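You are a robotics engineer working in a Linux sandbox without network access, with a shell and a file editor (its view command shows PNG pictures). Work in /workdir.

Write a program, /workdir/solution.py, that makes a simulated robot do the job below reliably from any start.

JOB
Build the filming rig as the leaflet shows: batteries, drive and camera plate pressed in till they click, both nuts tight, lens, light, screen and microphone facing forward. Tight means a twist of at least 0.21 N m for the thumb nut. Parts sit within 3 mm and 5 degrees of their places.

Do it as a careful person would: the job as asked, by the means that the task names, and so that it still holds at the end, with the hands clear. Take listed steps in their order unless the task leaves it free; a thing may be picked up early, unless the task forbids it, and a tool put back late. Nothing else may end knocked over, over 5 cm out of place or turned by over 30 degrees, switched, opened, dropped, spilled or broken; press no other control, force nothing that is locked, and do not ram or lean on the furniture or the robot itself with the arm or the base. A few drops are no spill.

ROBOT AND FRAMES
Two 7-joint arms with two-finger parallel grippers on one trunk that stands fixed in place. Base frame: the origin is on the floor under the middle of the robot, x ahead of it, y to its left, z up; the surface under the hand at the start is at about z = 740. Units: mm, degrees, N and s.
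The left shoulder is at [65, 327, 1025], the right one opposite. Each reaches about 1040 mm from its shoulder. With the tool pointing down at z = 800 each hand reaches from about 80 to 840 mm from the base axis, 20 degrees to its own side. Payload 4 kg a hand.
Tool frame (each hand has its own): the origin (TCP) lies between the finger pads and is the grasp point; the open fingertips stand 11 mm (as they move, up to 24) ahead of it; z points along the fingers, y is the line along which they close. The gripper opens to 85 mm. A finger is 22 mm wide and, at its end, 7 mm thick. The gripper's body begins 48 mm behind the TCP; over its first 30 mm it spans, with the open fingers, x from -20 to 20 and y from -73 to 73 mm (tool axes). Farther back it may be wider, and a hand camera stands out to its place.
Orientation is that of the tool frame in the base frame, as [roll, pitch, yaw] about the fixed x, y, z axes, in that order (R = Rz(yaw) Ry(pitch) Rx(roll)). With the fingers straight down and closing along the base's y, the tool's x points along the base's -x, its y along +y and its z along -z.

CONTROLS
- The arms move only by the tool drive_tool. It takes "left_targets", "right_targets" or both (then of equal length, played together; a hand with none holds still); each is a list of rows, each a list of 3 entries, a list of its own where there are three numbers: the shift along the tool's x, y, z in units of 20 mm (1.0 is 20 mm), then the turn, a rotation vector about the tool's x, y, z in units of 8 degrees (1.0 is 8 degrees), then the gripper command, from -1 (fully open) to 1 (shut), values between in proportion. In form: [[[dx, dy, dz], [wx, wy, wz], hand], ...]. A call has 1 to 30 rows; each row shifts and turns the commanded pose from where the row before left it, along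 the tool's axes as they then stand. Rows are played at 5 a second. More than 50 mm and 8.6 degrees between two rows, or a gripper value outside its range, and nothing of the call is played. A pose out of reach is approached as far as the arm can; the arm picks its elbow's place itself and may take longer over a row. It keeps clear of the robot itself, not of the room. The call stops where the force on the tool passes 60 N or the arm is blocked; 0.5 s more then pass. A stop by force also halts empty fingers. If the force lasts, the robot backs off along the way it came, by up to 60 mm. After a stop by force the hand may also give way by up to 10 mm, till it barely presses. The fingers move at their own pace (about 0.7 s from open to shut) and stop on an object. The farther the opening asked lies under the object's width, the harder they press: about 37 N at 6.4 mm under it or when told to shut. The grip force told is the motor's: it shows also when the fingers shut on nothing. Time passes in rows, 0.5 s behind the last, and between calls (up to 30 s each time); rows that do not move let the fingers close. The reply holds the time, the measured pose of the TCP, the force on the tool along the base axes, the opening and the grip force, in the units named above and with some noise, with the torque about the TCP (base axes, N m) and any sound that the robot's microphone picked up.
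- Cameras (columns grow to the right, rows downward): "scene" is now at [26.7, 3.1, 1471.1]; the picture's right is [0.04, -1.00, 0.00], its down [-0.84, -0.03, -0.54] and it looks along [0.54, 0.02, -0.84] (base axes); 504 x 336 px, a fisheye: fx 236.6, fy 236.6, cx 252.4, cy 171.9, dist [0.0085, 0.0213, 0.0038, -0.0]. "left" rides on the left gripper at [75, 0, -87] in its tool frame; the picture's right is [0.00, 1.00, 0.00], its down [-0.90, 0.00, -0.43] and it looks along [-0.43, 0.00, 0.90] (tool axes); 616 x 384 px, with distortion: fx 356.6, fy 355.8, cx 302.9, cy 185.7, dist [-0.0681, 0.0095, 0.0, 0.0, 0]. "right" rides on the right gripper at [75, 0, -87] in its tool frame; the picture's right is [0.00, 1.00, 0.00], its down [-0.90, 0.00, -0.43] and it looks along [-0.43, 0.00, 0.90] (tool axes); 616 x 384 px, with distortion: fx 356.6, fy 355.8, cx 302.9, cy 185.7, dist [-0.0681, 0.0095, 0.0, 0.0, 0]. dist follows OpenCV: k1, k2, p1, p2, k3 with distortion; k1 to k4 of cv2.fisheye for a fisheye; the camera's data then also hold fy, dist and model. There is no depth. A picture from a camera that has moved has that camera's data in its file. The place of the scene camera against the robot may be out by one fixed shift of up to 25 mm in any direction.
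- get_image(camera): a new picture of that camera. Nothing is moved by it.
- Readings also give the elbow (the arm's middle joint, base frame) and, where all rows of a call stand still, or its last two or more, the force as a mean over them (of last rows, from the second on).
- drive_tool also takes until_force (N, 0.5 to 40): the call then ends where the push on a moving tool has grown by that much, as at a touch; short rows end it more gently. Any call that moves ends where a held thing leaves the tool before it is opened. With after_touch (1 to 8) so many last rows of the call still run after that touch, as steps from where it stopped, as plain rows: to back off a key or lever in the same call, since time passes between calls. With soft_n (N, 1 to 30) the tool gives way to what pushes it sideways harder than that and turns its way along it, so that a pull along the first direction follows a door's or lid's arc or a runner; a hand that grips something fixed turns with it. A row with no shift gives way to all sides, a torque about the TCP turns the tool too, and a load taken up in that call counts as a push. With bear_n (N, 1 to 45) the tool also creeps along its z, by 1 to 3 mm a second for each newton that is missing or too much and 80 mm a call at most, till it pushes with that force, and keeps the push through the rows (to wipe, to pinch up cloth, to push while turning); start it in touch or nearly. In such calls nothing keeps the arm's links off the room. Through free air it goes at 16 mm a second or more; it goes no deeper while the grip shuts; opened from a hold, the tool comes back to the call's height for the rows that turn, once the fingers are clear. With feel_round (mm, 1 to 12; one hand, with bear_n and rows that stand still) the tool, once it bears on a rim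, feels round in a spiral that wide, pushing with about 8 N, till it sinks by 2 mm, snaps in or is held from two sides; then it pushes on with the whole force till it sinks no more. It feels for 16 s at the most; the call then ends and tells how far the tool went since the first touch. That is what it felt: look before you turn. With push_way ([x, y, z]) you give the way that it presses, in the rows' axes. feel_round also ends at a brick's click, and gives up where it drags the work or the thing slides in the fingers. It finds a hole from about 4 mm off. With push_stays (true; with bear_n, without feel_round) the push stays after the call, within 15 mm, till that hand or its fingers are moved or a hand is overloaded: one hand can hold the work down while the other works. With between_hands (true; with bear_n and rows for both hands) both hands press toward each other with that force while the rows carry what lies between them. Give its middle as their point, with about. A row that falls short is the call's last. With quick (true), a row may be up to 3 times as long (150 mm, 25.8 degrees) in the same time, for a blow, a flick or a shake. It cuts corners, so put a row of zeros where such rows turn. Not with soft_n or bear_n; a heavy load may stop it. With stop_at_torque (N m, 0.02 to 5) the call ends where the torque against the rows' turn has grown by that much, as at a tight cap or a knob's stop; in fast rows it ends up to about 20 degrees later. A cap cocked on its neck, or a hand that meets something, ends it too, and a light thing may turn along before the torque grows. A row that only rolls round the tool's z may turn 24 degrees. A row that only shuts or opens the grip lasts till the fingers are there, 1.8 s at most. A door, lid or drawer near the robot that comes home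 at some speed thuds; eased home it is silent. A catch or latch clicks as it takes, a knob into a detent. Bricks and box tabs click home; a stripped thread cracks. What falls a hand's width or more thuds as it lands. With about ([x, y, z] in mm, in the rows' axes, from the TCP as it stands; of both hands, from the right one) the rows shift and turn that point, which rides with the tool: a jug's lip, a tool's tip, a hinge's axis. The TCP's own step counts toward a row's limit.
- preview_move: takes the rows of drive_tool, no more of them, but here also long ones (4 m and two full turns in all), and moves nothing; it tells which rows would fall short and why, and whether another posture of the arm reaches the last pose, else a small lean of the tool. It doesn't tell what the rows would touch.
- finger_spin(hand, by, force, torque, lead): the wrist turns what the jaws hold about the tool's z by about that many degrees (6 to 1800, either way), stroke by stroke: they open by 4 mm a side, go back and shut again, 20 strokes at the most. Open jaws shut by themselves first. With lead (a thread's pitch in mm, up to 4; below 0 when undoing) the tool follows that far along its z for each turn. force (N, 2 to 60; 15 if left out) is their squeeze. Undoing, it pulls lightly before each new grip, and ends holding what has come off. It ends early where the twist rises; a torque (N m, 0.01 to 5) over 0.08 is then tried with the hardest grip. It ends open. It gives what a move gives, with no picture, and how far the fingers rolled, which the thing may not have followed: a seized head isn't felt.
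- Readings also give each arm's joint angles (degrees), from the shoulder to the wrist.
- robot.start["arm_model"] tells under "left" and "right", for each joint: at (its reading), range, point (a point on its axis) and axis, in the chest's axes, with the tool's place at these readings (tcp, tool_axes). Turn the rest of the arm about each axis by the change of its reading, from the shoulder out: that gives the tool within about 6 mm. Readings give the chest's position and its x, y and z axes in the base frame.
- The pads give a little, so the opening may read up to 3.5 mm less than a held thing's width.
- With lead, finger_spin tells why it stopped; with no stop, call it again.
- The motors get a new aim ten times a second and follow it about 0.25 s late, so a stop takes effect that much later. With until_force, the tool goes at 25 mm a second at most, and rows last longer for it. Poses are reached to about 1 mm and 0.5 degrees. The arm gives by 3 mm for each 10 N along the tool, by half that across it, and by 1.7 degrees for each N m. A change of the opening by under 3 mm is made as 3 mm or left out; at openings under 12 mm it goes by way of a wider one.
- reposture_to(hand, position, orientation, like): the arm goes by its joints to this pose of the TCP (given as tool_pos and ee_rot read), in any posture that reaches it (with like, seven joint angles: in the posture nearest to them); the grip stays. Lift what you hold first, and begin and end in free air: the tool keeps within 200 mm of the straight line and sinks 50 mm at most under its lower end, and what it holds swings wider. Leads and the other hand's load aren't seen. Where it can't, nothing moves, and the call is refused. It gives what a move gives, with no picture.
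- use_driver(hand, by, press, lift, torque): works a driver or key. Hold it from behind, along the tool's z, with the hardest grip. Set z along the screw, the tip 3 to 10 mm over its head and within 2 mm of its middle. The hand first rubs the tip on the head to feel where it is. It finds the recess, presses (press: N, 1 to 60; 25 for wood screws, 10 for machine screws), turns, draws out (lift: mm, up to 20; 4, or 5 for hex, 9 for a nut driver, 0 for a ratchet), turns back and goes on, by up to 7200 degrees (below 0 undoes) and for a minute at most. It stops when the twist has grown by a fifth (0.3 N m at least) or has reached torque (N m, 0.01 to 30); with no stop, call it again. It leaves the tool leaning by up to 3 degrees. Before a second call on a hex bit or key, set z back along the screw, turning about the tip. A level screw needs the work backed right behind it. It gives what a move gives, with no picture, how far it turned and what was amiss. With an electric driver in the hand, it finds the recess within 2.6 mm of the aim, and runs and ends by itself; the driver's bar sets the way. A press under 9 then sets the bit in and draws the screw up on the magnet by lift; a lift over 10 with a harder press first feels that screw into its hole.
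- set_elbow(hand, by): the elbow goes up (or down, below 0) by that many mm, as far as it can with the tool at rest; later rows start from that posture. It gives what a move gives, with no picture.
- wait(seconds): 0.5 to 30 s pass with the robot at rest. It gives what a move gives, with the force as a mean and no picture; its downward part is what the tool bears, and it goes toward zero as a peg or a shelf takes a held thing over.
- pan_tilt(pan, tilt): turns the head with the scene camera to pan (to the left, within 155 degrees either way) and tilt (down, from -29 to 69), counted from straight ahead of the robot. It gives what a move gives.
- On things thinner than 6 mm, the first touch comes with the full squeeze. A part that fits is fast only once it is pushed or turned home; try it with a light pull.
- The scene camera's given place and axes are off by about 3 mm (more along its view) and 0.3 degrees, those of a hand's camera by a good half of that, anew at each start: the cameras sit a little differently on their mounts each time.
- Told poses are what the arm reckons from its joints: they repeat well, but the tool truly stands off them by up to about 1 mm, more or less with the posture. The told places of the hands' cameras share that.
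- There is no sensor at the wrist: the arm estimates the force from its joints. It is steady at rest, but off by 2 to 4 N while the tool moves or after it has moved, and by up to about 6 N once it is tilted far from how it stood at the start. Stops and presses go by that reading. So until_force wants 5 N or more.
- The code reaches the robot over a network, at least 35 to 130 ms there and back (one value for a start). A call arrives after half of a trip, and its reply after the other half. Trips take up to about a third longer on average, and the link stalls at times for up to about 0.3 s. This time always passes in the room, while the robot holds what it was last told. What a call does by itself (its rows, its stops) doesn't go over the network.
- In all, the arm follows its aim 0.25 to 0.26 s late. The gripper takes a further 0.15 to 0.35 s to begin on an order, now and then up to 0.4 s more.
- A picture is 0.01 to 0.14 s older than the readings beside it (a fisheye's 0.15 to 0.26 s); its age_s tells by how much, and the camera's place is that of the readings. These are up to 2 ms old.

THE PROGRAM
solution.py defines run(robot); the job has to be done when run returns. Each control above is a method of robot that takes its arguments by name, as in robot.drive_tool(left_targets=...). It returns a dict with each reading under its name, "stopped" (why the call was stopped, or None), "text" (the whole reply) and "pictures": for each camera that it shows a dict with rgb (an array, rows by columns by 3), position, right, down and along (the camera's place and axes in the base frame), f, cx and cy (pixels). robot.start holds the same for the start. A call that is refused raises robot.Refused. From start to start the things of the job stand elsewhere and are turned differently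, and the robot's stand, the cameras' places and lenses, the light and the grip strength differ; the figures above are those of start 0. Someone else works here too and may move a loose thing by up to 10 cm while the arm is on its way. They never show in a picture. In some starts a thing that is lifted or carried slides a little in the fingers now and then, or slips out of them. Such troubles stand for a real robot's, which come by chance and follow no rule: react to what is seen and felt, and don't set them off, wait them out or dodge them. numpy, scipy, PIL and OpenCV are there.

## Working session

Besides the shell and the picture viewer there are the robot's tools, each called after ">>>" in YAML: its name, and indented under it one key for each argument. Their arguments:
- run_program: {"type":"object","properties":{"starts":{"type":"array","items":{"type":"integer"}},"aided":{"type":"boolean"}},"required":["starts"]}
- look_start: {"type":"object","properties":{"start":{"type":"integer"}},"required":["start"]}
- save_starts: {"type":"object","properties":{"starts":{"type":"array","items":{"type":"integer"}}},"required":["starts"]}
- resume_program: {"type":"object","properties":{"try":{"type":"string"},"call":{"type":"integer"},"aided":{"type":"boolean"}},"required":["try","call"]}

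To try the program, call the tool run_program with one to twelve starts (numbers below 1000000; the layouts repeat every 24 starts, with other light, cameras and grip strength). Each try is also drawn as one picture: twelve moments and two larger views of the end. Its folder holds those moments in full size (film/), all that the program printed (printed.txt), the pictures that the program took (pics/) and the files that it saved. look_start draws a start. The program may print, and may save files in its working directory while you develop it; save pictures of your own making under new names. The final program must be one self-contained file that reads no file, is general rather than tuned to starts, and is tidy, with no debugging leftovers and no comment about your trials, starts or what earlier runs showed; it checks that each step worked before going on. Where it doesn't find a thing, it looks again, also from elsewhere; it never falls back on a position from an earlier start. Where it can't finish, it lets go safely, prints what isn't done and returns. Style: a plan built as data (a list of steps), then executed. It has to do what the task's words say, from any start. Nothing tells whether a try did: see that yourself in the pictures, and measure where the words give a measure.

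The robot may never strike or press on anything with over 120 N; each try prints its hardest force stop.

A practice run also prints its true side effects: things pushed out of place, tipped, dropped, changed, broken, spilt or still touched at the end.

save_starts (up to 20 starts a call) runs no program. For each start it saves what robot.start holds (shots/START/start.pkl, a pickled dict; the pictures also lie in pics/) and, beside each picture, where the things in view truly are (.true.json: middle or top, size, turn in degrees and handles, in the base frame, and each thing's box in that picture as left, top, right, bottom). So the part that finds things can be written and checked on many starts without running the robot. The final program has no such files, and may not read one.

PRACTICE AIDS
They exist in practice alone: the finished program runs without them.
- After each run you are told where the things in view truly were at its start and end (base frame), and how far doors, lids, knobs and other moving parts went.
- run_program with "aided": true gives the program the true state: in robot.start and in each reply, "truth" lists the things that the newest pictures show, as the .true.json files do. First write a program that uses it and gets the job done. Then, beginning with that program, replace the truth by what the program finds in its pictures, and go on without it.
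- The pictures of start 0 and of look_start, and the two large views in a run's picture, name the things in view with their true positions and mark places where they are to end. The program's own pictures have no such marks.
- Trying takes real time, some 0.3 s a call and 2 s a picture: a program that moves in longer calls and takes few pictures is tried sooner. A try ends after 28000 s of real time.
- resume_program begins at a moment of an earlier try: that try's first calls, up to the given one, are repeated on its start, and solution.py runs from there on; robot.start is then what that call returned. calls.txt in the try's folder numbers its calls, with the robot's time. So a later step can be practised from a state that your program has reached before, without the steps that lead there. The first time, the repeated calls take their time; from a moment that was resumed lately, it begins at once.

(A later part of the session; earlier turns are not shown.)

```bash
cd /workdir; cat src/h_handle.py src/f_motion.py
```

```text
# ---------------------------------------------------------------------------- handling

SURVEY_Z = TABLE_Z + 355


class Handler:
    """Looks, carries and sets down, with one arm over the bench at a time."""

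    def __init__(self, robot):
        self.arms = {hand: Arm(robot, hand) for hand in SIDES}
        self.arm = self.arms['left']
        self.bench = Bench()
        self.surveys, self.calibrated = 0, False

    def way_up(self, tool):
        """Poses that lead from a tool pose to where hand and load swing clear of all parts."""
        arm = self.arm
        top = max([BOARD_Z + 140] + [apply(pose, shape.corners)[:, 2].max() for shape, pose in self.bench.bodies()])
        tips = apply(inverse(arm.load.grasp.tool), arm.load.kind.shape.corners) if arm.load else np.zeros((1, 3))
        length = max(norm(tips + WRIST_TO_TCP * Z).max(), WRIST_TO_TCP + 25)
        rise = max(top + 45 + length - apply(tool, -WRIST_TO_TCP * Z)[2], 0)
        return [within_reach(arm.hand, shift(z=min(rise / 2, 90)) @ tool), eased(arm.hand, shift(z=rise) @ tool)]

    def in_lane(self, tool):
        """The pose drawn back from whatever stands behind the board."""
        behind = apply(inverse(self.bench.board), tool[:3, 3])[0] - self.bench.half[0]
        return shift(-max(behind + 130, 0)) @ tool if tool[2, 3] < SURVEY_Z - 10 else tool

    def asides(self, tool, distance=70):
        """Two poses high over a tool pose, the handier first, from which the camera sees it at a slant."""
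        top = self.way_up(tool)[-1]
        across = distance * unit(top[:3, 1] * [1, 1, 0])
        sides = [within_reach(self.arm.hand, shift(*(side * across)) @ top) for side in (-1, 1)]
        return sorted(sides, key=lambda pose: 2 * pose[0, 3] + norm(to_wrist(self.arm.hand, pose)))

    def look_over(self, part, tool):
        """Views of a part at a tool pose: upright ones if the tool leans far, and one of a panel or its back."""
        poses, views, outward = self.asides(tool)[:1], [], heading(tool[:3, 3] - shoulder(self.arm.hand))
        if angle_between(tool[:3, 2], -Z) > 20:
            poses = self.asides(placed(tool[:3, 3], pointing_down(outward)))
        if part.kind.panel:
            yaw = outward + wrap(2 * (heading(part.pose[:, 1]) + 90 - outward)) / 2
            poses.insert(0, self.asides(placed(tool[:3, 3], pointing_down(yaw)), 125)[0])
        for pose in poses:
            self.fly_over(pose)
            views.append(self.look())
        return views

    def climb(self):
        way = self.way_up(self.arm.aim)
        if self.bench.board is not None and not close_to(self.arm.aim, self.in_lane(way[-1]), 8, 1):
            self.arm.move(*way, self.in_lane(way[-1]))

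    def park(self):
        if not close_to(self.arm.aim, self.arm.parking, 20, 10):
            self.climb()
            self.arm.swing_to(self.arm.parking)

    def use(self, hand):
        if hand != self.arm.hand:
            self.park()
            self.arm = self.arms[hand]
        return self.arm

    def fly_over(self, tool):
        """Brings the hand to the clear pose over a tool pose."""
        top = self.way_up(tool)[-1]
        if not close_to(self.way_up(self.arm.aim)[-1], top, 90, 25):
            self.climb()
            self.arm.swing_to(self.in_lane(top), tool)
        if not close_to(self.arm.aim, top, 2, 1):
            self.arm.move(*self.way_up(self.arm.aim), top)

    def come_down(self, tool):
        self.arm.move(*reversed(self.way_up(tool)), tool)

    def look(self):
        view, part = self.arm.look(), self.arm.load
        if part:
            if not self.arm.holds(part.grasp.width):
                raise Setback(f'the {part.kind.name} slipped out of the fingers')
            part.pose = view.tool @ inverse(part.grasp.tool)
            view.blockers.append(part.body)
        return view

    def load_is_steady(self, view):
        """Renews the grasp from how the load now looks in the fingers; tells whether it has hardly slid."""
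        part, grasp, bare = self.arm.load, self.arm.load.grasp, copy.copy(view)
        bare.blockers, pads = view.blockers[:1], view.tool @ shift(z=10)
        move, support = fit([bare], [(grasp.appearance, part.pose)], (), HELD_FIRM, SHARP[2:], pads)
        results = [(1.05 * support, move)]
        for x, z, pitch in itertools.product((0, -5, 5), (0, -5, 5, 11, 19), (0, -9, 9, -20, 20, -35, 35)):
            guess = pads @ shift(x, 0, z) @ turn(pitch * Y) @ inverse(pads)
            move, support = fit([bare], [(grasp.appearance, guess @ part.pose)], (), HELD_SLIDING, SHARP, pads)
            move = move @ guess
            way, angle = apply(move, pads[:3, 3]) - pads[:3, 3], norm(turn_of(move))
            oddness = (angle / 30) ** 2 + (norm(way[:2]) / 20) ** 2 + (way[2] / (18 if way[2] > 0 else 50)) ** 2
            results.append((support * (1 - min(oddness, 0.3)), move))
        _, move = highest(results)
        steady, part.pose = close_to(move @ part.pose, part.pose, 3, 2), move @ part.pose
        part.grasp = replace(grasp, tool=inverse(part.pose) @ view.tool)
        return steady

    def survey(self):
        """Photographs the whole bench with both hands, from other places each time, and finds all parts."""
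        bench, views = self.bench, {}
        for hand in SIDES:
            self.use(hand)
            self.park()
        for hand in SIDES:
            self.use(hand)
            views[hand] = [self.look()]
        if bench.board is None:
            bench.find_board(sum(views.values(), []))
        depth, spread = ((110, 0), (135, 50), (70, -50))[self.surveys % 3]
        self.surveys += 1
        for hand, side in SIDES.items():
            arm = self.use(hand)
            spots = [(-depth, 450), (-depth, 270), (-depth, 90), (depth, 90), (depth, 270), (depth, 450)]
            for x, y in spots:
                spot = apply(bench.board, [x - 30, side * (y + spread), SURVEY_Z - BOARD_Z])
                arm.swing_to(within_reach(hand, placed(spot, pointing_down(0, 25))))
                views[hand].append(self.look())
        bench.find_board(sum(views.values(), []))
        bench.find_rig(sum(views.values(), []))
        if not self.calibrated:
            for hand in reversed(SIDES):
                self.calibrate_camera(hand, views[hand])
            self.calibrated = True
            bench.move_rig(bench.fit_rig(best_views(sum(views.values(), []), bench.base.pose[:3, 3], 6))[1])
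        bench.take_stock(sum(views.values(), []))

    def calibrate_camera(self, hand, views):
        """Adds three views of the base to a hand's views, and finds from all how its camera sits."""
        arm, spot = self.use(hand), self.bench.base.pose[:3, 3] + [-20, 40 * SIDES[hand], 190]
        for yaw in (-120, 0, 120):
            arm.swing_to(within_reach(hand, placed(spot, pointing_down(heading(spot - shoulder(hand)) + yaw))))
            views.append(self.look())
        arm.mount = calibrate(views, *self.bench.base.body)

    def take(self, transfer):
        """Looks at a part once more from close by; if it lies as planned, grips it and lifts it."""
        arm, part, grasp, tool = self.use(transfer.hand), transfer.part, transfer.grasp, transfer.pick.tool
        upward = unit(Z - tool[2, 1] * tool[:3, 1])
        hover = within_reach(arm.hand, shift(*(65 * upward)) @ tool)
        self.climb()
        arm.set_opening(max(transfer.pick.opening, 40))
        views = self.look_over(part, hover)
        self.fly_over(hover)
        self.come_down(hover)
        views.append(self.look())
        flips = part.kind.flips if part.kind.tilt(part.pose) > 35 else []
        score, pose = highest(self.bench.refine(views, part, part.pose @ flip) for flip in (np.eye(4), *flips))
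        pose = part.kind.nearest(pose, part.pose)
        if score < (PLAUSIBLE if close_to(pose, part.pose, 9, 15) else CONVINCING):
            raise Setback(f'the {part.kind.name} is not where it was')
        planned, part.pose = part.pose, self.bench.faced(views, part, pose)
        if not close_to(part.pose, planned, 5, 6):
            return
        tool = part.pose @ inverse(planned) @ tool
        arm.set_opening(transfer.pick.opening)
        arm.aim = hover
        arm.line(within_reach(arm.hand, shift(*(50 * upward)) @ tool), shift(*(30 * upward)) @ tool, tool,
                 stride=5, until_force=TOUCH + 1)
        if not close_to(arm.pose, tool, 4, 2):
            raise Setback(f'the fingers met something beside the {part.kind.name}')
        arm.set_opening(0)
        if not arm.holds(grasp.width):
            raise Setback(f'the fingers did not close on the {part.kind.name}')
        view, error, shape = arm.look(), inverse(tool) @ arm.pose, part.kind.shape
        pose = view.tool @ inverse(grasp.tool @ shift(*(error[:3, 3] * [1, 0, 1])) @ turn(turn_of(error) * Y))
        pose = fit([view], [(shape, pose)], (), HELD_FIRM, FINE, view.tool)[0] @ pose
        arm.load, part.grasp = part, replace(grasp, tool=inverse(pose) @ view.tool, appearance=as_seen(view, shape, pose))
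        if not arm.line(shift(z=20) @ arm.aim, stride=5, until_force=20):
            self.let_go()
            raise Setback(f'the {part.kind.name} did not come up in the fingers')

    def let_go(self):
        """Opens the fingers a little; a load is taken to stay where it is."""
        arm, part = self.arm, self.arm.load
        if part:
            part.pose = arm.pose @ inverse(part.grasp.tool) if arm.holds(part.grasp.width) else None
            part.grasp = arm.load = None
        arm.set_opening(max(arm.width + PLACE_PLAY[0], 15))

    def set_down(self, target=None):
        """Sets the load down at a target or on a free spot, letting go a little early if the fingers need it."""
        arm, part = self.arm, self.arm.load
        planner, heights = Planner(self.bench, part), (0, 1.5, 5, 12)
        target = target or planner.stopover()
        target = Target([shift(z=height) @ pose for height in heights for pose in target.poses],
                        [cost + 20 * height for height in heights for cost in target.costs])
        for _ in range(4):
            tool = planner.reach(arm.hand, target, part.grasp).tool
            if tool is None:
                break
            self.fly_over(tool)
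            if self.load_is_steady(self.look()):
                self.come_down(shift(z=target.rise) @ tool)
                arm.line(shift(z=-6) @ tool, stride=3, until_force=TOUCH - 1)
                self.let_go()
                return
        raise Setback(f'there is no way to set the {part.kind.name} down')

    def recover(self):
        """Frees the hand after a setback, keeping a load that it still holds."""
        arm = self.arm
        arm.line(arm.aim)
        if not arm.holds(arm.load.grasp.width) if arm.load else arm.opening == 0:
            self.let_go()
        self.climb()


# ------------------------------------------------------------------------------ motion

UPPER_ARM, FOREARM, WRIST_TO_TCP = 420.8, 314.4, 309.5
SIDES = {'left': 1, 'right': -1}
WIDE_OPEN = 85.0
TOUCH = 7.0


def shoulder(hand):
    return np.array([60.0, 330.0 * SIDES[hand], 1025.0])


def to_wrist(hand, tool):
    return tool[:3, 3] - WRIST_TO_TCP * tool[:3, 2] - shoulder(hand)


def posture(hand, tool):
    """The joint angles that reach a tool pose with the elbow at its highest."""
    wrist = to_wrist(hand, tool)
    stretch, bearing, side = norm(wrist), heading(wrist), SIDES[hand]
    cosines = [(UPPER_ARM ** 2 + stretch ** 2 - FOREARM ** 2) / (2 * UPPER_ARM * stretch),
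               (stretch ** 2 - UPPER_ARM ** 2 - FOREARM ** 2) / (2 * UPPER_ARM * FOREARM)]
    rise, bend = np.degrees(np.arccos(np.clip(cosines, -1, 1)))
    pitch = np.degrees(np.arccos(wrist[2] / stretch)) - rise
    rest = turn(-(pitch + bend) * Y) @ turn(-bearing * Z) @ tool
    twist, nod, roll = heading(rest[:, 2]), np.degrees(np.arccos(np.clip(rest[2, 2], -1, 1))), -heading(rest[2])
    return np.array([-side * bearing, pitch, 0.0, bend, side * twist, nod, side * roll])


def strain(hand, tool):
    """How awkward a tool pose is for the arm; infinite where it is out of reach."""
    joints, stretch = posture(hand, tool), norm(to_wrist(hand, tool))
    spare = np.array([(stretch - 250) / 3, (728 - stretch) / 2, 72 - joints[0], 120 + joints[0], 120 - abs(joints[4]),
                      113 - joints[5], joints[5] - 4, 165 - abs(joints[6])])
    return np.inf if spare.min() < 0 else 30 * np.sum(np.exp(-spare / 7))


def spare_roll(hand, joints):
    """How far the wrist can still roll clockwise."""
    return 155 - SIDES[hand] * joints[6]


def within_reach(hand, tool):
    """The tool pose, moved level toward the shoulder as far as it has to be."""
    wrist = to_wrist(hand, tool)
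    outward = wrist * [1, 1, 0]
    excess = norm(outward) - np.sqrt(max(715 ** 2 - wrist[2] ** 2, 0))
    return shift(*(-max(excess, 0) * unit(outward))) @ tool


def eased(hand, tool):
    """The tool pose brought within reach, and turned upright about the wrist as far as it has to be."""
    tool = within_reach(hand, tool)
    wrist, righting = apply(tool, -WRIST_TO_TCP * Z), np.append(0 * Z, swing(tool[:3, 2], -Z))
    poses = (nudge(share * righting, wrist) @ tool for share in np.linspace(0, 1, 9))
    return next((pose for pose in poses if strain(hand, pose) < np.inf), tool)


class Arm:
    """One arm with its gripper, its camera and its load. aim is the pose that the rows have commanded."""

    def __init__(self, robot, hand):
        self.robot, self.hand, self.reply = robot, hand, robot.start
        self.aim, self.opening = self.pose, min(self.width, WIDE_OPEN)
        self.load, self.clicked = None, False
        picture, camera = robot.start['pictures'][hand], np.eye(4)
        camera[:3] = np.column_stack([picture[key] for key in ('right', 'down', 'along', 'position')])
        self.mount = inverse(self.pose) @ placed(camera[:3, 3], turn(turn_of(camera)))
        self.parking = shift(380, 520 * SIDES[hand], 1200) @ pointing_down(90 * SIDES[hand])

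    def reading(self, name):
        return np.array(self.reply[f'{self.hand}_{name}'], float)

    @property
    def pose(self):
        pose = shift(*self.reading('tool_pos'))
        pose[:3, :3] = Rotation.from_euler('xyz', self.reading('ee_rot'), degrees=True).as_matrix()
        return pose

    @property
    def width(self):
        return float(self.reading('grip_width'))

    def holds(self, width):
        return max(1.5, width - 4.5) < self.width < width + 3

    def command(self, control, **arguments):
        """Calls one of the robot's controls; tells whether it ran without a stop."""
        try:
            self.reply = getattr(self.robot, control)(**arguments)
        except self.robot.Refused as refusal:
            raise Setback(f'{control} was refused: {refusal}') from refusal
        self.aim = self.pose
        self.clicked |= bool(re.search('heard:.*(snap|click)', self.reply['text']))
        return not self.reply['stopped']

    def row(self, move=np.eye(4)):
        return [(move[:3, 3] / 20).tolist(), (turn_of(move) / 8).tolist(), 1 - 2 * self.opening / WIDE_OPEN]

    def play(self, rows, **options):
        return all(self.command('drive_tool', **{f'{self.hand}_targets': rows[first:first + 30]}, **options)
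                   for first in range(0, len(rows), 30))

    def line(self, *goals, stride=40.0, **options):
        """Moves straight through poses, by stride mm a row; tells whether nothing stopped it."""
        poses = [self.aim]
        for goal in goals:
            start = poses[-1]
            way, twist = goal[:3, 3] - start[:3, 3], turn_of(inverse(start) @ goal)
            count = int(max(norm(way) / stride, norm(twist) / min(stride, 8))) + 1
            poses += [shift(*(k / count * way)) @ start @ turn(k / count * twist) for k in range(1, count + 1)]
        arrived = self.play([self.row(inverse(a) @ b) for a, b in zip(poses, poses[1:])], **options)
        if arrived:
            self.aim = goals[-1]
        return arrived

    def move(self, *goals, **options):
        """Like line, where nothing should be in the way. It makes up for what an earlier push left over."""
        for _ in range(2):
            if not self.line(*goals, **options):
                raise Setback(self.reply['stopped'])
            if close_to(self.pose, self.aim, 4, 3):
                return
            self.aim, goals = self.pose, goals[-1:]
        if not close_to(self.pose, goals[-1], 15, 5):
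            raise Setback(f'the {self.hand} arm fell short')

    def settle(self, goal):
        """Moves to a near pose and takes out what the joints' friction leaves over."""
        self.move(goal)
        for _ in range(2):
            if not close_to(self.pose, goal, 0.6, 0.3):
                miss = inverse(self.pose) @ goal
                self.move(self.aim @ shift(*(0.6 * miss[:3, 3])) @ turn(0.8 * turn_of(miss)))
                self.aim = goal

    def swing_to(self, goal, bound_for=None):
        """Moves through free air by the joints, ending with the elbow up and the wrist ready for a later pose."""
        inward = -unit(to_wrist(self.hand, goal) * [1, 1, 0])
        for short in (0, 50, 120):
            stage = eased(self.hand, shift(*(short * inward)) @ goal) if short else goal
            joints = posture(self.hand, stage)
            joints[6] = posture(self.hand, stage if bound_for is None else bound_for)[6]
            orientation = Rotation.from_matrix(stage[:3, :3]).as_euler('xyz', degrees=True)
            try:
                arrived = self.command('reposture_to', hand=self.hand, position=stage[:3, 3].tolist(),
                                       orientation=orientation.tolist(), like=joints.tolist())
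            except Setback:
                continue
            if not arrived:
                raise Setback(self.reply['stopped'])
            self.aim = stage
            if short:
                self.move(goal)
            return
        raise Setback(f'the {self.hand} arm finds no way')

    def bear_down(self, force, way=0 * X, **options):
        """Presses straight down, and keeps pressing along a level way if one is given."""
        count = max(4, round(norm(way) / 2))
        row = self.row(shift(*(way @ self.aim[:3, :3] / count)))
        self.play([row] * count, bear_n=force, push_way=(-self.aim[2, :3]).tolist(), **options)

    def spin(self, degrees, torque, lead):
        """Turns a nut in strokes. Returns how far the fingers rolled, and whether the twist rose to torque."""
        self.command('finger_spin', hand=self.hand, by=degrees, force=20, torque=torque, lead=lead)
        self.opening, stop = self.width, self.reply['stopped'] or ''
        if stop and 'twist' not in stop:
            raise Setback(stop)
        return self.reply['fingers rolled'], 'rose to the torque' in stop

    def set_opening(self, opening):
        self.opening = float(np.clip(opening, 0, WIDE_OPEN))
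        self.play([self.row()] * 2)

    def look(self):
        self.line(self.aim)
        picture = self.robot.get_image(camera=self.hand)['pictures'][self.hand]
        return View(picture, self.pose, self.width, self.mount)
```

```bash
cd /workdir; cat src/g_plan.py src/e_find.py; cat dev/mic_test.py dev/mock.py dev/chk.py
```

```text
# ---------------------------------------------------------------------- grasp planning

STEEPEST_LEAN = 95.0
PICK_PLAY, PLACE_PLAY = (16, 9), (9,)


@dataclass
class Reach:
    """A tool pose at which the fingers open or shut, and how wide they may open there."""
    cost: float = np.inf
    tool: np.ndarray = None
    opening: float = None


@dataclass
class Target:
    """Poses, each with a cost, at any of which a part may be.

    The tool comes straight down from rise above, leans no more than lean, and is then to roll clockwise by roll.
    """
    poses: list
    costs: list
    rise: float = 30.0
    lean: float = STEEPEST_LEAN
    plays: tuple = PLACE_PLAY
    roll: float = 0.0


@dataclass
class Transfer:
    """A way to take a part such that the same hand can put it at a target."""
    cost: float = np.inf
    part: Part = None
    hand: str = None
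    grasp: Grasp = None
    pick: Reach = None


def cheapest(options):
    return min(options, key=lambda option: option.cost)


class Planner:
    """Chooses the hand, the grasp and the tool poses for moving one part."""

    def __init__(self, bench, part):
        self.bench, self.part, self.kind = bench, part, part.kind
        self.obstacles = np.vstack([bench.stands, *(apply(pose, shape.points) for shape, pose in bench.bodies(part))])

    def crowding(self, tool, width, opening):
        """What it costs that the hand comes near things at a tool pose and on the way up from it."""
        shut, spread = hand_shape(round(width)), hand_shape(round(opening))
        corners = apply(tool, np.vstack([*shut.hulls[:2], *spread.hulls]))
        floor = self.bench.headroom(corners, 4)
        if floor < 0.3 or corners[:, 0].min() < 110:
            return np.inf
        near = self.obstacles[np.all((self.obstacles > corners.min(axis=0) - 12)
                                     & (self.obstacles < corners.max(axis=0) + 12), axis=1)]
        gap = min(shape.distance(apply(inverse(tool), near - height * Z)).min(initial=12)
                  for shape, height in ((shut, 0), (spread, 0), (spread, 30), (spread, 70)))
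        if gap < 0.5:
            return np.inf
        behind_board = apply(inverse(self.bench.board), corners[corners[:, 2] < 1080])[:, 0].max() - self.bench.half[0]
        return 40 * np.exp(-gap / 2.5) + 15 * np.exp(-floor) + (max(behind_board, 0) / 9) ** 2

    def candidates(self, target, grasp):
        """The (cost, tool pose) pairs that bring the part to a target, the most upright first."""
        tools = (np.array(target.poses)[:, None] @ self.kind.equivalents @ grasp.tool).reshape(-1, 4, 4)
        leans = np.degrees(np.arccos(np.clip(-tools[:, 2, 2], -1, 1)))
        costs = np.repeat(target.costs, len(self.kind.equivalents)) + leans ** 2 / 60 + leans / 4
        costs += 60 * np.maximum(-tools[:, 2, 0] - 0.2, 0)
        return [(costs[k], tools[k]) for k in np.argsort(costs) if leans[k] < target.lean]

    def reach(self, hand, target, grasp, limit=np.inf):
        """The cheapest way, under a limit, for a hand to have the part at a target in this grasp."""
        best = Reach(limit)
        for cost, tool in self.candidates(target, grasp):
            if cost >= best.cost:
                break
            cost += max(strain(hand, tool), strain(hand, shift(z=target.rise) @ tool))
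            cost += target.roll and max(target.roll - spare_roll(hand, posture(hand, tool)), 0) / 5
            for rank, play in enumerate(target.plays):
                if cost + 12 * rank < best.cost:
                    opening = min(max(grasp.width + play, 15), WIDE_OPEN)
                    total = cost + 12 * rank + self.crowding(tool, grasp.width, opening)
                    best = cheapest([best, Reach(total, tool, opening)])
        return best if best.tool is not None else Reach()

    def transfer(self, start, target, grasps=None):
        """The cheapest way to take the part at one pose and put it at a target."""
        source, best, promising = Target([start], [0], plays=PICK_PLAY), Transfer(), []
        for grasp in grasps or self.kind.grasps:
            picks = self.candidates(source, grasp)
            places = picks and self.candidates(target, grasp)
            if places:
                promising.append((grasp.cost + picks[0][0] + places[0][0], grasp))
        for least, grasp in sorted(promising, key=lambda pair: pair[0]):
            if least >= best.cost:
                break
            for hand in SIDES:
                pick = self.reach(hand, source, grasp, best.cost - grasp.cost)
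                if pick.tool is not None:
                    place = self.reach(hand, target, grasp, best.cost - grasp.cost - pick.cost)
                    best = cheapest([best, Transfer(grasp.cost + pick.cost + place.cost, self.part, hand, grasp, pick)])
        return best

    def free_spots(self):
        """A few (cost, place) pairs on the board that have room and that both hands reach, if they can."""
        bench, room = self.bench, norm((self.kind.shape.high - self.kind.shape.low)[:2]) / 2
        grid = itertools.product(spaced(bench.half[0] - 35, 25), spaced(bench.half[1] - 35, 25), [0])
        rated, spots = [], []
        for spot in apply(bench.board, list(grid)):
            clear = min(norm(self.obstacles[:, :2] - spot[:2]).min(), 15 - bench.off_board(spot)) - min(room, 60)
            easier, harder = sorted(strain(hand, shift(*(spot + 90 * Z)) @ pointing_down(0)) for hand in SIDES)
            rated.append((min(easier, 80) + min(harder, 10) + 30 * np.exp(-clear / 20), spot))
        for cost, spot in sorted(rated, key=lambda pair: pair[0]):
            if len(spots) < 6 and all(norm(spot - other) > 70 for _, other in spots):
                spots.append((cost, spot))
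        return spots

    def way_out(self):
        """The short level shift that takes the part farthest from other things and from the board's edge."""
        part, shape = self.part, self.kind.shape
        middle = apply(part.pose, shape.middle)
        near = self.obstacles[norm((self.obstacles - middle)[:, :2]) < shape.radius + 90]

        def room(way):
            gaps = [shape.distance(apply(inverse(part.pose), near - share * way)).min(initial=30) for share in (0.25, 0.5, 1)]
            overhead = norm((near[near[:, 2] > BOARD_Z + 50] - middle - way)[:, :2]).min(initial=90)
            return 2 * min(gaps) + gaps[-1] + overhead / 2 - max(self.bench.off_board(middle + way), -60)

        return max((45 * turn(angle * Z)[:3, 0] for angle in range(0, 360, 15)), key=room)

    def has_room(self, pose):
        shape = self.kind.shape
        near = self.obstacles[norm(self.obstacles - apply(pose, shape.middle)) < shape.radius + 70]
        gap = min(shape.distance(apply(inverse(pose), near - height * Z)).min(initial=9) for height in (0, 20, 40, 60))
        return gap > 6 and self.bench.off_board(apply(pose, shape.corners)).max() < 0

    def stopover(self, seat=None):
        """Where to set the part down, each pose with what it would cost to take it from there to a seat."""
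        kind, poses, costs = self.kind, [], []
        if kind is FILTER:
            poses, costs = [self.part.first_pose], [0]
        grasps = [grasp for grasp in kind.grasps
                  if seat and any(self.reach(hand, seat, grasp).cost < np.inf for hand in SIDES)]
        firm = [rest for rest in kind.rests[kind is FILTER:] if np.abs(rest[2, :3]).max() > 0.998
                or np.max((rest @ kind.equivalents)[:, 2, :3] @ self.part.pose[2, :3]) > 0.99]
        for (cost, spot), rest, yaw in itertools.product(self.free_spots(), firm, range(0, 360, 45)):
            lying = turn(yaw * Z) @ rest @ shift(*-kind.shape.middle)
            pose = shift(*(spot - apply(lying, kind.shape.corners)[:, 2].min() * Z)) @ lying
            if self.has_room(pose) and not any(close_to(kind.nearest(pose, other), other, 1, 1) for other in poses[-8:]):
                onward = self.transfer(pose, seat, grasps).cost if grasps else np.inf
                poses.append(pose)
                costs.append(cost + min(onward, 250 + 3 * kind.tilt(pose) + random.uniform(0, 60)))
        if not poses:
            raise Setback(f'there is no room to set the {kind.name} down')
        return Target(poses, costs)


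# ----------------------------------------------------------------------------- finding

TABLE_Z = 740.0
BOARD_Z = TABLE_Z + 8
VOXEL = 4.0
PLAUSIBLE, CONVINCING = 0.2, 0.36


def best_views(views, point, count=5):
    showing = [view for view in views if view.project(point)[1]]
    return sorted(showing, key=lambda view: norm(view.eye - point) + 200 * ~view.unhidden(point[None], [])[0])[:count]


def colour_hull(views, tint, known, origin, cells):
    """For each voxel, how surely all views show the tint there, the known parts aside."""
    total = np.zeros((cells[2], cells[0], cells[1], 2), np.float32)
    for view in views:
        explained = view.cover(known)
        if tint == 'cell':
            explained &= (view.colours['green'] < 128) | view.cover([k for k in known if k[0] is BATTERY.shape])
        usable = ~(explained | view.cover(view.blockers))
        image = np.float32(np.dstack([usable * view.colours[tint] / 255, usable]))
        for level, layer in enumerate(view.layers(image, origin, cells, VOXEL)):
            total[level] += layer
    return np.ascontiguousarray(((total[..., 0] / np.maximum(total[..., 1], 1.5)) ** 2).transpose(1, 2, 0))


@lru_cache(maxsize=None)
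def templates(kind):
    """For each way of lying and each heading: the turn, and voxels in and around the part."""
    shape, chance = kind.shape, np.random.default_rng(0)
    skin, normals = (a[shape.skin_colours != 'metal'] for a in (shape.skin, shape.skin_normals))
    inner, outer = skin - min(2, shape.solids[0].half.min()) * normals, skin + 7 * normals
    turns, probes, drops = [], [], []
    for rest in kind.rests:
        beside = ~(shape.hides(outer, 1e4 * rest[2, :3]) | shape.hides(outer, -1e4 * rest[2, :3]))
        above = normals @ rest[2, :3] > 0.5
        share = (shape.distance(outer) > 4) * (0.8 * beside / beside.sum() + 0.2 * above / above.sum())
        pairs = np.stack([chance.choice(inner, 90), chance.choice(outer, 90, p=share / share.sum())], axis=1) - shape.middle
        upright = abs(rest[2, 2]) > 0.99
        sweep = 0 if upright and kind.round_about is Z else 90 if upright and kind.reversible else 180
        for angle in spaced(sweep, min(15, np.degrees(7 / shape.radius))):
            turns.append(turn(angle * Z) @ rest)
            probes.append(np.round(apply(turns[-1], pairs) / VOXEL).astype(int))
            drops.append(-apply(rest, shape.corners - shape.middle)[:, 2].min())
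    return turns, probes, drops


def proposals(views, kind, known, low, high, count):
    """The upright and the lying poses between two corners at which the part best fills its colour hull."""
    margin = kind.shape.radius + 12
    origin = np.array([low[0] - margin, low[1] - margin, TABLE_Z - 12])
    cells = [int(n) for n in np.ceil((high + margin * np.array([1, 1, 2]) - origin) / VOXEL)]
    hull = colour_hull(views, kind.shape.tint, known, origin, cells)
    strides, border = np.array(hull.strides) // hull.itemsize, int(margin / VOXEL)
    likely = ndimage.maximum_filter(hull.max(axis=2), 3) > 0.45
    pace = 1 if kind.shape.radius < 60 else 2
    columns = (pace * np.argwhere(likely[border:-border:pace, border:-border:pace]) + border) @ strides[:2]
    found = []
    for turned, probes, drop in zip(*templates(kind)):
        levels = np.round((np.arange(low[2], high[2] + 1, 2 * VOXEL) + drop - origin[2]) / VOXEL).astype(int)
        spots, offsets = (columns[:, None] + levels).ravel(), probes @ strides
        for used, kept in ((14, 600), (40, 80), (90, 12)):
            values = hull.ravel().take(spots[:, None, None] + offsets[:used], mode='clip').mean(axis=1)
            scores = values[:, 0] - 0.8 * values[:, 1]
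            order = np.argsort(-scores)[:kept]
            spots, scores = spots[order], scores[order]
        found += [(score, spot, turned) for score, spot in zip(scores, spots)]
    chosen = {True: [], False: []}
    for _, spot, turned in sorted(found, key=lambda item: -item[0]):
        middle, group = origin + VOXEL * np.array(np.unravel_index(spot, hull.shape)), chosen[turned[2, 2] > 0.999]
        if len(group) < count:
            near = [pose for pose in group if norm(apply(pose, kind.shape.middle) - middle) < 0.8 * kind.shape.radius]
            if len(near) < 3 and all(np.sum(pose[:3, :3] * turned[:3, :3]) < 2.8 for pose in near):
                group.append(shift(*middle) @ turned @ shift(*-kind.shape.middle))
    return chosen[True] + chosen[False]


class Bench:
    """What is known of the work place: the green board, its wooden stands and the parts."""

    def __init__(self, board=None, half=None):
        self.parts = [Part(kind, in_rig=kind is BASE) for kind in KIT]
        self.base = self.parts[0]
        self.board, self.half, self.stands = board, half, None

    def bodies(self, *left_out):
        return [part.body for part in self.parts if part.pose is not None and not part.grasp and part not in left_out]

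    def off_board(self, points):
        """How far the points lie outside the board's outline; negative over the board."""
        return np.max(np.abs(apply(inverse(self.board), points)[..., :2]) - self.half, axis=-1)

    def headroom(self, points, doubt):
        """How far the lowest point is above the table or the board, taken as larger by doubt."""
        return np.min(points[:, 2] - np.where(self.off_board(points) < doubt, BOARD_Z, TABLE_Z))

    def find_board(self, views):
        origin = np.array([100.0, -900.0, BOARD_Z])
        green = colour_hull(views, 'board', [], origin, (250, 450, 1))[..., 0] > 0.3
        green = ndimage.binary_opening(green, iterations=2)
        labels, count = ndimage.label(ndimage.binary_dilation(green, iterations=5))
        if not count:
            raise Setback('the board is not in view')
        cells = np.argwhere(green & (labels == np.bincount(labels[green]).argmax()))
        middle, size, angle = cv2.minAreaRect(np.float32(origin[:2] + VOXEL * cells))
        quarters = round(angle / 90)
        self.board = shift(*middle, BOARD_Z) @ turn((angle - 90 * quarters) * Z)
        self.half = np.roll(size, quarters) / 2 + VOXEL

    def find_stands(self, views):
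        origin = self.board[:3, 3] + [*-(self.half + 40), VOXEL]
        cells = (*np.int32((2 * self.half + 80) / VOXEL), 4)
        points = origin + VOXEL * np.argwhere(colour_hull(views, 'wood', self.bodies(), origin, cells) > 0.3)
        self.stands = points[self.off_board(points) < -12]

    def judge(self, views, part, pose):
        """Fits a loose part near a pose, standing or not. Returns a score from 0 to 1 and the pose."""
        kind, shape, others = part.kind, part.kind.shape, self.bodies(part)
        views = best_views(views, apply(pose, shape.solids[0].middle))
        results = [scored(views, shape, pose, others)]
        free = results[0][1]
        guess = next((kind.settled(p) for p in (free, pose) if close_to(kind.settled(p), p, np.inf, 15)), None)
        if guess is not None:
            if kind is BASE or np.ptp(shape.corners @ (kind.nearest(free, guess) - guess)[2, :3]) < 5.5:
                results = [] if kind is BASE else [scored(views, shape, guess, others, freedom=UPRIGHT)]
            height = self.headroom(apply(guess, shape.corners), -3)
            score, guess = scored(views, shape, shift(z=-height * (abs(height) < 8)) @ guess, others, freedom=STANDING)
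            results.append((1.15 * score, guess))
        score, pose = highest(results)
        above_ground = ramp(self.headroom(apply(pose, shape.corners), -8), -14, -3)
        return score * above_ground * (1.0 if kind.tilt(pose) < 35 else 0.85), pose

    def refine(self, views, part, pose):
        """Like judge, but also tries the part shifted lengthwise, where repeated edges can mislead a fit."""
        best, size = self.judge(views, part, pose), part.kind.shape.high - part.kind.shape.low
        steps = np.outer((0, -0.045, 0.045, -0.08, 0.08), size * (size == size.max()))
        return highest([best] + [self.judge(views, part, best[1] @ shift(*step)) for step in steps])

    def faced(self, views, part, pose):
        """The pose, turned round if the part's screen or lamp is rather seen on the other side."""
        kind, others = part.kind, self.bodies(part)
        if not kind.panel:
            return pose
        results = []
        for way, lead in ((pose, 1.0), (pose @ kind.turned(180 * Z), 0.0)):
            score, fitted = scored(best_views(views, way[:3, 3]), kind.shape, way, others, freedom=SETTLED, tolerances=FINE)
            results.append((lead + 40 * score + sum(panel_vote(view, kind, fitted, others) for view in views), way))
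        return highest(results)[1]

    def seek(self, views, part, on_rig=False):
        """The best (score, pose) for a part anywhere on or near the board, or else up on the rig."""
        kind, reach = part.kind, self.half + 110
        alike = ('plain', 'cell') if kind.shape.tint in ('plain', 'cell') else (kind.shape.tint,)
        known = [body for body in self.bodies(part) if body[0].tint in alike]
        low, high = self.board[:3, 3] - [*reach, BOARD_Z - TABLE_Z], self.board[:3, 3] + [*reach, 16]
        if on_rig:
            corners = apply(self.base.pose, BASE.shape.corners)
            low, high = corners.min(axis=0), corners.max(axis=0) + 16 * Z

        def credit(result):
            return result[0] * (1 - 0.4 * ramp(self.off_board(apply(result[1], kind.shape.middle)), 10, 70))

        def likeliest(count):
            best = sorted(found, key=credit)[-count:]
            return [result[1] for result in best if credit(result) >= 0.5 * credit(best[-1])]

        found = [self.judge(views, part, pose) for pose in proposals(views, kind, known, low, high, 6)]
        found += [self.judge(views, part, pose @ flip) for pose in likeliest(5) for flip in kind.flips]
        found = [self.refine(views, part, pose) for pose in likeliest(4)]
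        found += [self.refine(views, part, pose @ flip) for pose in likeliest(1) for flip in kind.flips]
        return max(found, key=credit, default=(0.0, None))

    def take_stock(self, views):
        """Confirms the loose parts where they were, and seeks those that are not clearly there."""
        loose = [part for part in self.parts if not part.in_rig and not part.grasp]
        for part in [part for part in loose if part.pose is not None]:
            score, pose = self.judge(views, part, part.pose)
            part.pose = pose if score > CONVINCING else None
        for part in [part for part in loose if part.pose is None]:
            score, pose = self.seek(views, part)
            if score < CONVINCING and part.first_pose is not None:
                aloft = self.seek(views, part, on_rig=True)
                score, pose = aloft if aloft[0] > 1.4 * score else (score, pose)
            if score > PLAUSIBLE:
                part.pose = self.faced(views, part, pose)
                part.first_pose = part.pose if part.first_pose is None else part.first_pose
        self.find_stands(views)

    @property
    def rig(self):
        return [part for part in self.parts if part.in_rig]

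    def move_rig(self, move):
        for part in self.rig:
            part.pose = move @ part.pose

    def fit_rig(self, views, guess=np.eye(4)):
        """Fits the rig as a whole. Returns how well its edges agree, and how far it has moved."""
        bodies = [(part.kind.shape, guess @ part.pose) for part in self.rig]
        move, support = fit(views, bodies, self.bodies(*self.rig), LEVEL)
        return support, move @ guess

    def find_rig(self, views):
        _, pose = Bench(self.board, self.half).seek(views, Part(BASE))
        if self.base.pose is None:
            self.base.pose = pose
        if self.base.pose is None:
            raise Setback('the base is not in view')
        guesses = [self.base.pose] + ([] if pose is None else [pose, pose @ turn(180 * Z)])
        support, move = highest(self.fit_rig(best_views(views, guess[:3, 3]), guess @ inverse(self.base.pose))
                                for guess in guesses)
        if support < PLAUSIBLE:
            raise Setback('the base is not in view')
        self.move_rig(move)
def tilt_now(b):
    b.arm.look();T={t['name']:t for t in SPY.T};m=T.get('microphone');c=T.get('microphone cradle')
    return (c and c['tilt'],m and m['tilt'],m and apply(inverse(b.seat(PLAN[-1])),m['centre']))
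def real_run(robot):
    b=SPY.b=Builder(robot);b.survey();B=b.bench
    bar=[p for p in B.parts if p.kind is BAR][0];bar.pose=BAR.nearest(bar.pose,B.base.pose@turn(90*Z));bar.in_rig=True
    b.carry_out(PLAN[-3]);st=PLAN[-1];st.seat=(0,0,40);p=b.loose(st)[0];o=Builder.target;cr=b.host(st);c0=cr.pose
    for k in range(18):
        pitch,mode=(0,1.5,-1.5)[k%3],'abc'[k//3%3]
        def target(s,step):
            t=o(s,step);t.poses=[P@turn(pitch*X) for P in t.poses];return t
        Builder.target=target
        def lower(s,step,seated,early):
            a=s.arm
            if mode=='b': a.line(shift(z=1)@seated,stride=3)
            else: a.line(shift(z=-5)@seated,stride=3,until_force=TOUCH)
            if mode=='c': a.line(shift(z=1.5)@a.aim)
            s.dz=a.pose[2,3]-seated[2,3];s.t0=tilt_now(s);return True
        Builder.lower=lower
        try:
            while not b.bring(st,500): pass
            b.let_go();t1=tilt_now(b);t2=None
            if t1[0] or k%4==0: b.rock_back(st);t2=tilt_now(b)
            b.arm.move(shift(z=50)@b.arm.aim,stride=26);t3=tilt_now(b)
            log('MIC',pitch,mode,round(b.dz,1),'held',b.t0,'free',t1,'rocked',t2,'up',t3[0]);cr.pose=c0
        except Setback as e:
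            log('MICFAIL',e);b.recover();b.survey()
"Kinematic mock: catches crashes and wrong goals without the simulator."
from util import *
import S as M
class R:
    Refused=KeyError
    def __init__(s): s.start=pickle.load(open(glob.glob('/workdir/shots/*/start.pkl')[0],'rb'));s.d=dict(s.start,stopped=None,text='heard: snap')
    def put(s,h,T): s.d=dict(s.d);s.d[h+'_tool_pos']=T[:3,3];s.d[h+'_ee_rot']=Rotation.from_matrix(T[:3,:3]).as_euler('xyz',degrees=True);s.d['stopped']=None;return s.d
    def drive_tool(s,**k):
        h='left' if 'left_targets' in k else 'right';T=toolof(s.d,h)
        for a,b,g in k[h+'_targets']:
            assert norm(np.array(a))<2.5 and norm(np.array(b))<1.07 and abs(g)<=1
            T=T@shift(*np.multiply(a,20))@turn(np.multiply(b,8))
        w=(1-g)*42.5;s.d=dict(s.d);s.d[h+'_grip_width']=s.w if w==0 else w
        return s.put(h,T)
    def reposture_to(s,hand,position,orientation,like):
        T=toolof({'h_tool_pos':position,'h_ee_rot':orientation},'h')
        if strain(hand,T)==np.inf: print('   strain',[f.name for f in __import__('traceback').extract_stack()][-6:-3],posture(hand,T).round())
        return s.put(hand,T)
    def finger_spin(s,**k): return dict(s.d,stopped='twist rose to the torque',**{'fingers rolled':2200})
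    def get_image(s,camera): return s.start
r=R();B=Builder(r);B.bench=loadb(sys.argv[1])
M.scored=lambda v,sh,p,o,**k:(.6,p);M.fit=lambda *a,**k:(np.eye(4),.6);M.panel_vote=lambda *a:0
t0=B.take
def take(t): r.w=t.grasp.width;t0(t)
B.take=take;B.set_down0=B.set_down
def st():
    B.set_down=lambda:0
    try: Builder.start_thread(B)
    except Setback: pass
    B.set_down=B.set_down0
B.start_thread=st
lo=B.lower
def lower(step,seated,early):
    assert B.height_over_seat(step,seated@inverse(B.arm.load.grasp.tool))<.1;return lo(step,seated,early)
B.lower=lower
for s in PLAN:
    B.carry_out(s)
    if s.kind is not NUT:
        try: B.press_top(s,[p for p in B.bench.rig if p.kind is s.kind and B.height_over_seat(s,p.pose)<1][0],10)
        except Setback as e: print('  press:',e)
B.stand_clear();print('ok')
"judge runs by the last truth seen of each thing"
from util import *
for d in sorted(glob.glob('/workdir/runs/'+sys.argv[1])):
    try: T=pickle.load(open(d+'/end.pkl','rb'))
    except Exception: continue
    if not T: continue
    B=[t for t in T if t['name']=='rig base'][0];P=inverse(shift(*B['centre'])@turn(B['yaw']*Z));o=[]
    for t in T:
        if t['name'] in('video light','sound receiver','microphone cradle','warm filter','microphone','video camera') and t['centre'][2]>810:
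            q=apply(P,t['centre']);o.append(f"{t['name'].split()[-1][:3]} {q[0]:.0f},{q[1]:.0f},{t['centre'][2]:.0f} y{wrap(t['yaw']-B['yaw']):.0f} t{t['tilt']}")
    print(d[-11:],' | '.join(o))
```

```bash
cd /workdir; cat src/c_parts.py
```

```text
# ------------------------------------------------------------------------------- parts
# A part's frame has z up and its front toward -y, as it sits in the finished rig.

@dataclass
class Pinch:
    """A place to grip: the line the fingers close along, a point on it, the width there.

    depths tells how far the fingertips may reach past the point, the safest hold first.
    """
    closing: np.ndarray
    point: tuple
    width: float
    depths: tuple
    cost: float = 0.0


@dataclass
class Grasp:
    """The tool's pose in a part's frame, the width between the fingers, and how the part looks once it is held."""
    tool: np.ndarray
    width: float
    cost: float = 0.0
    appearance: Shape = None


@dataclass(eq=False)
class Kind:
    """A kind of part. panel is the log of how much brighter than its body the screen or lamp on its front is."""
    name: str
    shape: Shape
    pinches: list
    reversible: bool = False
    round_about: np.ndarray = None
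    either_way_up: bool = False
    panel: float = 0.0

    @cached_property
    def symmetries(self):
        """The half turns that leave the part looking and working the same."""
        turns = [0 * Z] + [180 * Z] * self.reversible + [180 * Y] * self.either_way_up
        turns += [180 * X] * (self.reversible and self.either_way_up)
        return [self.turned(vector) for vector in turns]

    @cached_property
    def equivalents(self):
        """The symmetries, with a round part's turns about its axis added in small steps."""
        spins = [0 * Z] if self.round_about is None else np.outer(range(0, 360, 15), self.round_about)
        return np.array([same @ self.turned(spin) for same in self.symmetries for spin in spins])

    @cached_property
    def flips(self):
        """The turns that do make a difference, though they leave the main body looking much the same."""
        half = self.shape.solids[0].half
        flips = [self.turned(vector) for vector in Rotation.create_group('O').as_rotvec(degrees=True)]
        return [flip for flip in flips if np.abs(self.equivalents - flip).max(axis=(1, 2)).min() > 0.1
                and np.allclose(np.abs(flip[:3, :3] @ half), half, atol=1.5)]

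    def pinch_holds(self, facing):
        """The (fingertips' pose, width, cost) of each pinch at each depth."""
        for pinch in self.pinches:
            frame = shift(*pinch.point) @ turn(swing(Y, pinch.closing)) @ facing
            for rank, depth in enumerate(pinch.depths):
                yield frame @ shift(z=depth), pinch.width, pinch.cost + 22 * rank

    def corner_holds(self, facing):
        """The same for the nearest corner of a box-shaped body, by which it can be turned over."""
        body = self.shape.solids[0]
        depth = np.clip(2 * body.half - 2, 1.5 * body.half, 22)
        for closing, (share, cost) in itertools.product((X, Y, Z), ((1.0, 70), (0.65, 100))):
            frame, width = turn(swing(Y, closing)) @ facing, 2 * body.half @ closing
            offset = np.sign(frame[:3, 2].round(3)) * (share * depth - body.half - 11 * np.abs(frame[:3, 0]))
            if body.axis is None and body.half.min() > 5 and width < 73 and norm(offset) < 50:
                yield placed(body.middle + offset, frame), width, cost

    @cached_property
    def grasps(self):
        """Every hold, at each pitch and either way round, that leaves room for the hand."""
        grasps = []
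        for facing in itertools.starmap(pointing_down, itertools.product((0, 180), range(0, 360, 15))):
            for tips, width, cost in (*self.pinch_holds(facing), *self.corner_holds(facing)):
                tool = tips @ shift(z=-fingertip(width))
                points = apply(inverse(tool), self.shape.points)
                if all(hand_shape(round(width + play)).distance(points).min() > 1 for play in (4, 12)):
                    grasps.append(Grasp(tool, width, cost))
        return grasps

    def turned(self, vector):
        whole = Y * self.panel if self.round_about is None else True
        middle = np.where(whole, self.shape.middle, self.shape.solids[0].middle)
        return shift(*middle) @ turn(vector) @ shift(*-middle)

    def nearest(self, pose, other):
        """Of the poses that are the same as pose for this part, the one turned most like other."""
        poses = pose @ self.equivalents
        return poses[np.argmax(np.sum(poses[:, :3, :3] * other[:3, :3], axis=(1, 2)))]

    def tilt(self, pose):
        """How far the part is from standing as it does in the rig."""
        if self.round_about is Y:
            return abs(90 - angle_between(pose[:3, 1], Z))
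        return min(angle_between((pose @ same)[:3, 2], Z) for same in self.symmetries)

    def settled(self, pose):
        """The nearest pose in which the part lies exactly in one of its rests."""
        ups = (np.array(self.rests)[:, None] @ self.equivalents)[..., 2, :3].reshape(-1, 3) @ pose[:3, :3].T
        flat = turn(swing(ups[np.argmax(ups[:, 2])], Z)) @ pose
        return placed(apply(pose, self.shape.middle), flat) @ shift(*-self.shape.middle)

    @cached_property
    def rests(self):
        """The distinct ways the part can lie on a table, its upright one first."""
        if not self.pinches or self.round_about is Y:
            return [np.eye(4)]
        hull = ConvexHull(np.vstack(self.shape.hulls))
        a, b, c = hull.points[hull.simplices].transpose(1, 0, 2)
        normals, areas = hull.equations[:, :3], norm(np.cross(b - a, c - a))
        areas = (normals @ normals.T > 0.985) @ areas
        downs = [-Z]
        for down in normals[np.argsort(-areas)][:np.sum(areas > (0.2 if self.round_about is None else 0.05) * areas.max())]:
            images = np.array([s[:3, :3] @ d for s in self.symmetries for d in downs])
            axis = self.round_about
            gaps = norm(images - down) if axis is None else np.abs((images - down) @ axis)
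            if gaps.min() > 0.25:
                downs.append(down)
        return [turn(swing(down, -Z) if down[2] < 0.999 else 180 * X) for down in downs]


@dataclass(eq=False)
class Part:
    """One thing of the kit. It has no pose while it is not found."""
    kind: Kind
    pose: np.ndarray = None
    first_pose: np.ndarray = None
    grasp: Grasp = None
    in_rig: bool = False

    @property
    def body(self):
        return self.kind.shape, self.pose


def socket(x, y, width, depth, z):
    return [box(around(x, width), around(y, depth), z, 'grey'),
            box(around(x, width - 5), around(y, depth - 5), (z[1], z[1]), 'grey', facing=Z)]


def both_sides(near, far):
    return (-far, -near), (near, far)


def foot(y=0.0):
    return box(14.2, around(y, 14.2), (0, 23), 'metal', 1)


BASE = Kind(
    'base',
    Shape('plain', 7.0, [
        box(270, 150, (2, 16), 'dark', 1),
        *socket(-95, 46, 64.2, 44.2, (16, 24)), *socket(-15, 46, 64.2, 44.2, (16, 24)),
        *socket(85, 50, 58.2, 20.2, (16, 29)), *socket(0, -20, 58.2, 46.2, (16, 21)),
        *(post(x, -20, (-0.9, 133.5), 7.7, 'metal', 3) for x in (-110, 110))]),
    [])
BATTERY = Kind(
    'battery',
    Shape('cell', 4.0, [
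        box(56, 36, (0, 26), 'grey', 1.2), box(28.2, 35.6, (26, 26), 'green', facing=Z),
        *(box(28.2, (18 * s, 18 * s), (7, 25.8), 'green', facing=s * Y) for s in (-1, 1))]),
    [*(Pinch(Y, (x, 0, 19), 36, (9, 5), 2 * abs(x)) for x in (0, -13, 13)),
     Pinch(X, (0, 0, 19), 56, (9, 5), 4), Pinch(Z, (0, 0, 13), 26, (8, 0), 20)],
    reversible=True)
DRIVE = Kind(
    'drive',
    Shape('blue', 4.0, [box(50, 12, (0, 60), 'blue', 2.2)]),
    [Pinch(Y, (0, 0, 40), 12, (16, 10)), Pinch(X, (0, 0, 42), 50, (16, 8, 3, -2), 15)],
    reversible=True, either_way_up=True)
PLATE = Kind(
    'camera plate',
    Shape('red', 4.0, [
        box(50, 38, (0, 14), 'red', 1), *(post(x, 0, (10, 20.5), 3.6, 'metal', 1.5) for x in (-15, 15))]),
    [Pinch(Y, (0, 0, 9), 38, (8, 6, 4, 2)), Pinch(X, (0, 0, 9), 50, (8, 6, 4, 2), 4),
     Pinch(Z, (0, 0, 7), 14, (8, 0), 20)],
    reversible=True)
CAMERA = Kind(
    'camera',
    Shape('plain', 5.0, [
        box(112, 45, (0, 68), 'dark', 1.5), barrel(0, (-58.5, -20), 35, 48, 'dark', 2.5),
        post(38, 0, (66, 72.5), 19.5, 'dark', 0.5), post(-40, 1.5, (66, 73), 16, 'dark', 0.5),
        post(-22, 1.8, (66, 73), 8.3, 'metal', 0.5)]),
    [*(Pinch(Y, (x, 0, 52), 45, (18, 10)) for x in (-39, 39)),
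     Pinch(X, (0, -40, 35), 48, (12,), 40), Pinch(Z, (0, 4, 34), 68, (14, 6), 40)])
GRIP = Kind(
    'wooden grip',
    Shape('brown', 4.5, [
        post(0, 0, (0, 100), 30.3, 'brown'), post(0, 0, (4, 96), 33, 'brown', 0.5),
        post(0, 0, (100, 100), 8.7, 'metal', facing=Z), post(0, 0, (0, 0), 10, 'metal', facing=-Z)]),
    [Pinch(Y, (0, 0, 80), 33, (18, 12, 6))],
    round_about=Z, either_way_up=True)
BAR = Kind(
    'top bar',
    Shape('plain', 5.0, [
        box(256, 36, (0, 8), 'grey'), *(s for x in (-60, 0, 60) for s in socket(x, 0, 22.1, 22.1, (8, 21))),
        *(post(x, 0, (z, z), 8.4, 'metal', facing=up) for x in (-110, 110) for z, up in ((8, Z), (0, -Z)))]),
    [*(Pinch(Y, (x, 0, 4), 36, (13, 10, 7, 5, 3), abs(x)) for x in (0, -30, 30, -80, 80)),
     *(Pinch(closing, (0, 0, 15), 22, (6, 3, 0, -3), 40) for closing in (X, Y)),
     *(Pinch(Z, (x, y, 4), 8, (8,), 70) for x in (-30, 30) for y in (-8, 8))],
    reversible=True)
NUT = Kind(
    'thumb nut',
    Shape('red', 2.5, [
        post(0, 0, (0, 14), 28.3, 'red', 2), post(0, 0, (14, 14), 8.1, 'metal', facing=Z),
        post(0, 0, (0, 0), 8.5, 'metal', facing=-Z)]),
    [Pinch(Y, (0, 0, 7), 29, (6, 4.5, 3, 1, -2.2))],
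    round_about=Z, either_way_up=True)
LIGHT = Kind(
    'light',
    Shape('plain', 4.0, [
        box(72, 18, (20, 70.5), 'dark', 1), foot(-2.5), box(70, (-17, -8), (20, 25.5), 'dark'),
        box(64, (-9, -9), (25, 66.5), 'panel', facing=-Y),
        *(box(x, (-16.7, -8), (20, 72), 'dark') for x in both_sides(33.7, 36)),
        *(box(x, (-16.7, -14.6), (20, 72), 'dark') for x in both_sides(28.1, 36))]),
    [Pinch(Y, (0, 0, 52), 18, (18, 10)), Pinch(X, (0, -3, 52), 72, (16, 8, 3), 15)],
    panel=0.6)
RECEIVER = Kind(
    'receiver',
    Shape('plain', 3.0, [
        box(36.4, 18.4, (21.6, 56.2), 'white', 1.4), foot(), box(26, (-9.2, -9.2), (34, 51), 'panel', facing=-Y)]),
    [Pinch(Y, (0, 0, 40), 18, (16, 10)), Pinch(X, (0, 0, 42), 36, (16, 8, 3, 0), 4)],
    panel=-0.9)
CRADLE = Kind(
    'cradle',
    Shape('red', 3.0, [
        box(29.7, 44.6, (21.6, 25.6), 'red', 0.7), foot(),
        *(box(29.7, y, (23, 29.6), 'red') for y in both_sides(16.4, 22.3)),
        *(box(x, y, (23, 45), 'red') for x in both_sides(10.4, 14.85) for y in both_sides(16.4, 22.3))]),
    [Pinch(Y, (0, 0, 26), 44.6, (11, 8, 5)), Pinch(X, (0, 0, 24), 29.7, (14, 9, 6, 3), 8)],
    reversible=True)
FILTER = Kind(
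    'filter',
    Shape('orange', 4.0, [box(64, 3, (0, 62), 'orange', 0.3)]),
    [Pinch(Y, (0, 0, 50), 3, (12, 3)), Pinch(X, (0, 0, 48), 64, (8, 0.7, -1.9, -5.2), 40)],
    reversible=True, either_way_up=True)
MICROPHONE = Kind(
    'microphone',
    Shape('plain', 4.0, [
        barrel(0, (-40, 64.5), 0, 19.5, 'dark', 1.5), barrel(0, 30, 0, 24, 'grey', 0.5),
        barrel(0, (-63.5, -40), 0, 26.2, 'grey', 6), barrel(0, (-52, -27.5), 0, 26.2, 'grey', 1)]),
    [Pinch(X, (0, 0, 0), 24, (12, 9, 6)), Pinch(X, (0, 30, 0), 19.5, (11, 8, 5), 60),
     Pinch(X, (0, -38, 0), 26, (12, 8), 80)],
    round_about=Y)

# The most distinct parts come first, so that they can be ruled out when the rest is sought.
KIT = (BASE, DRIVE, FILTER, GRIP, GRIP, PLATE, CRADLE, NUT, NUT, CAMERA, BAR, BATTERY, BATTERY,
       MICROPHONE, LIGHT, RECEIVER)
```

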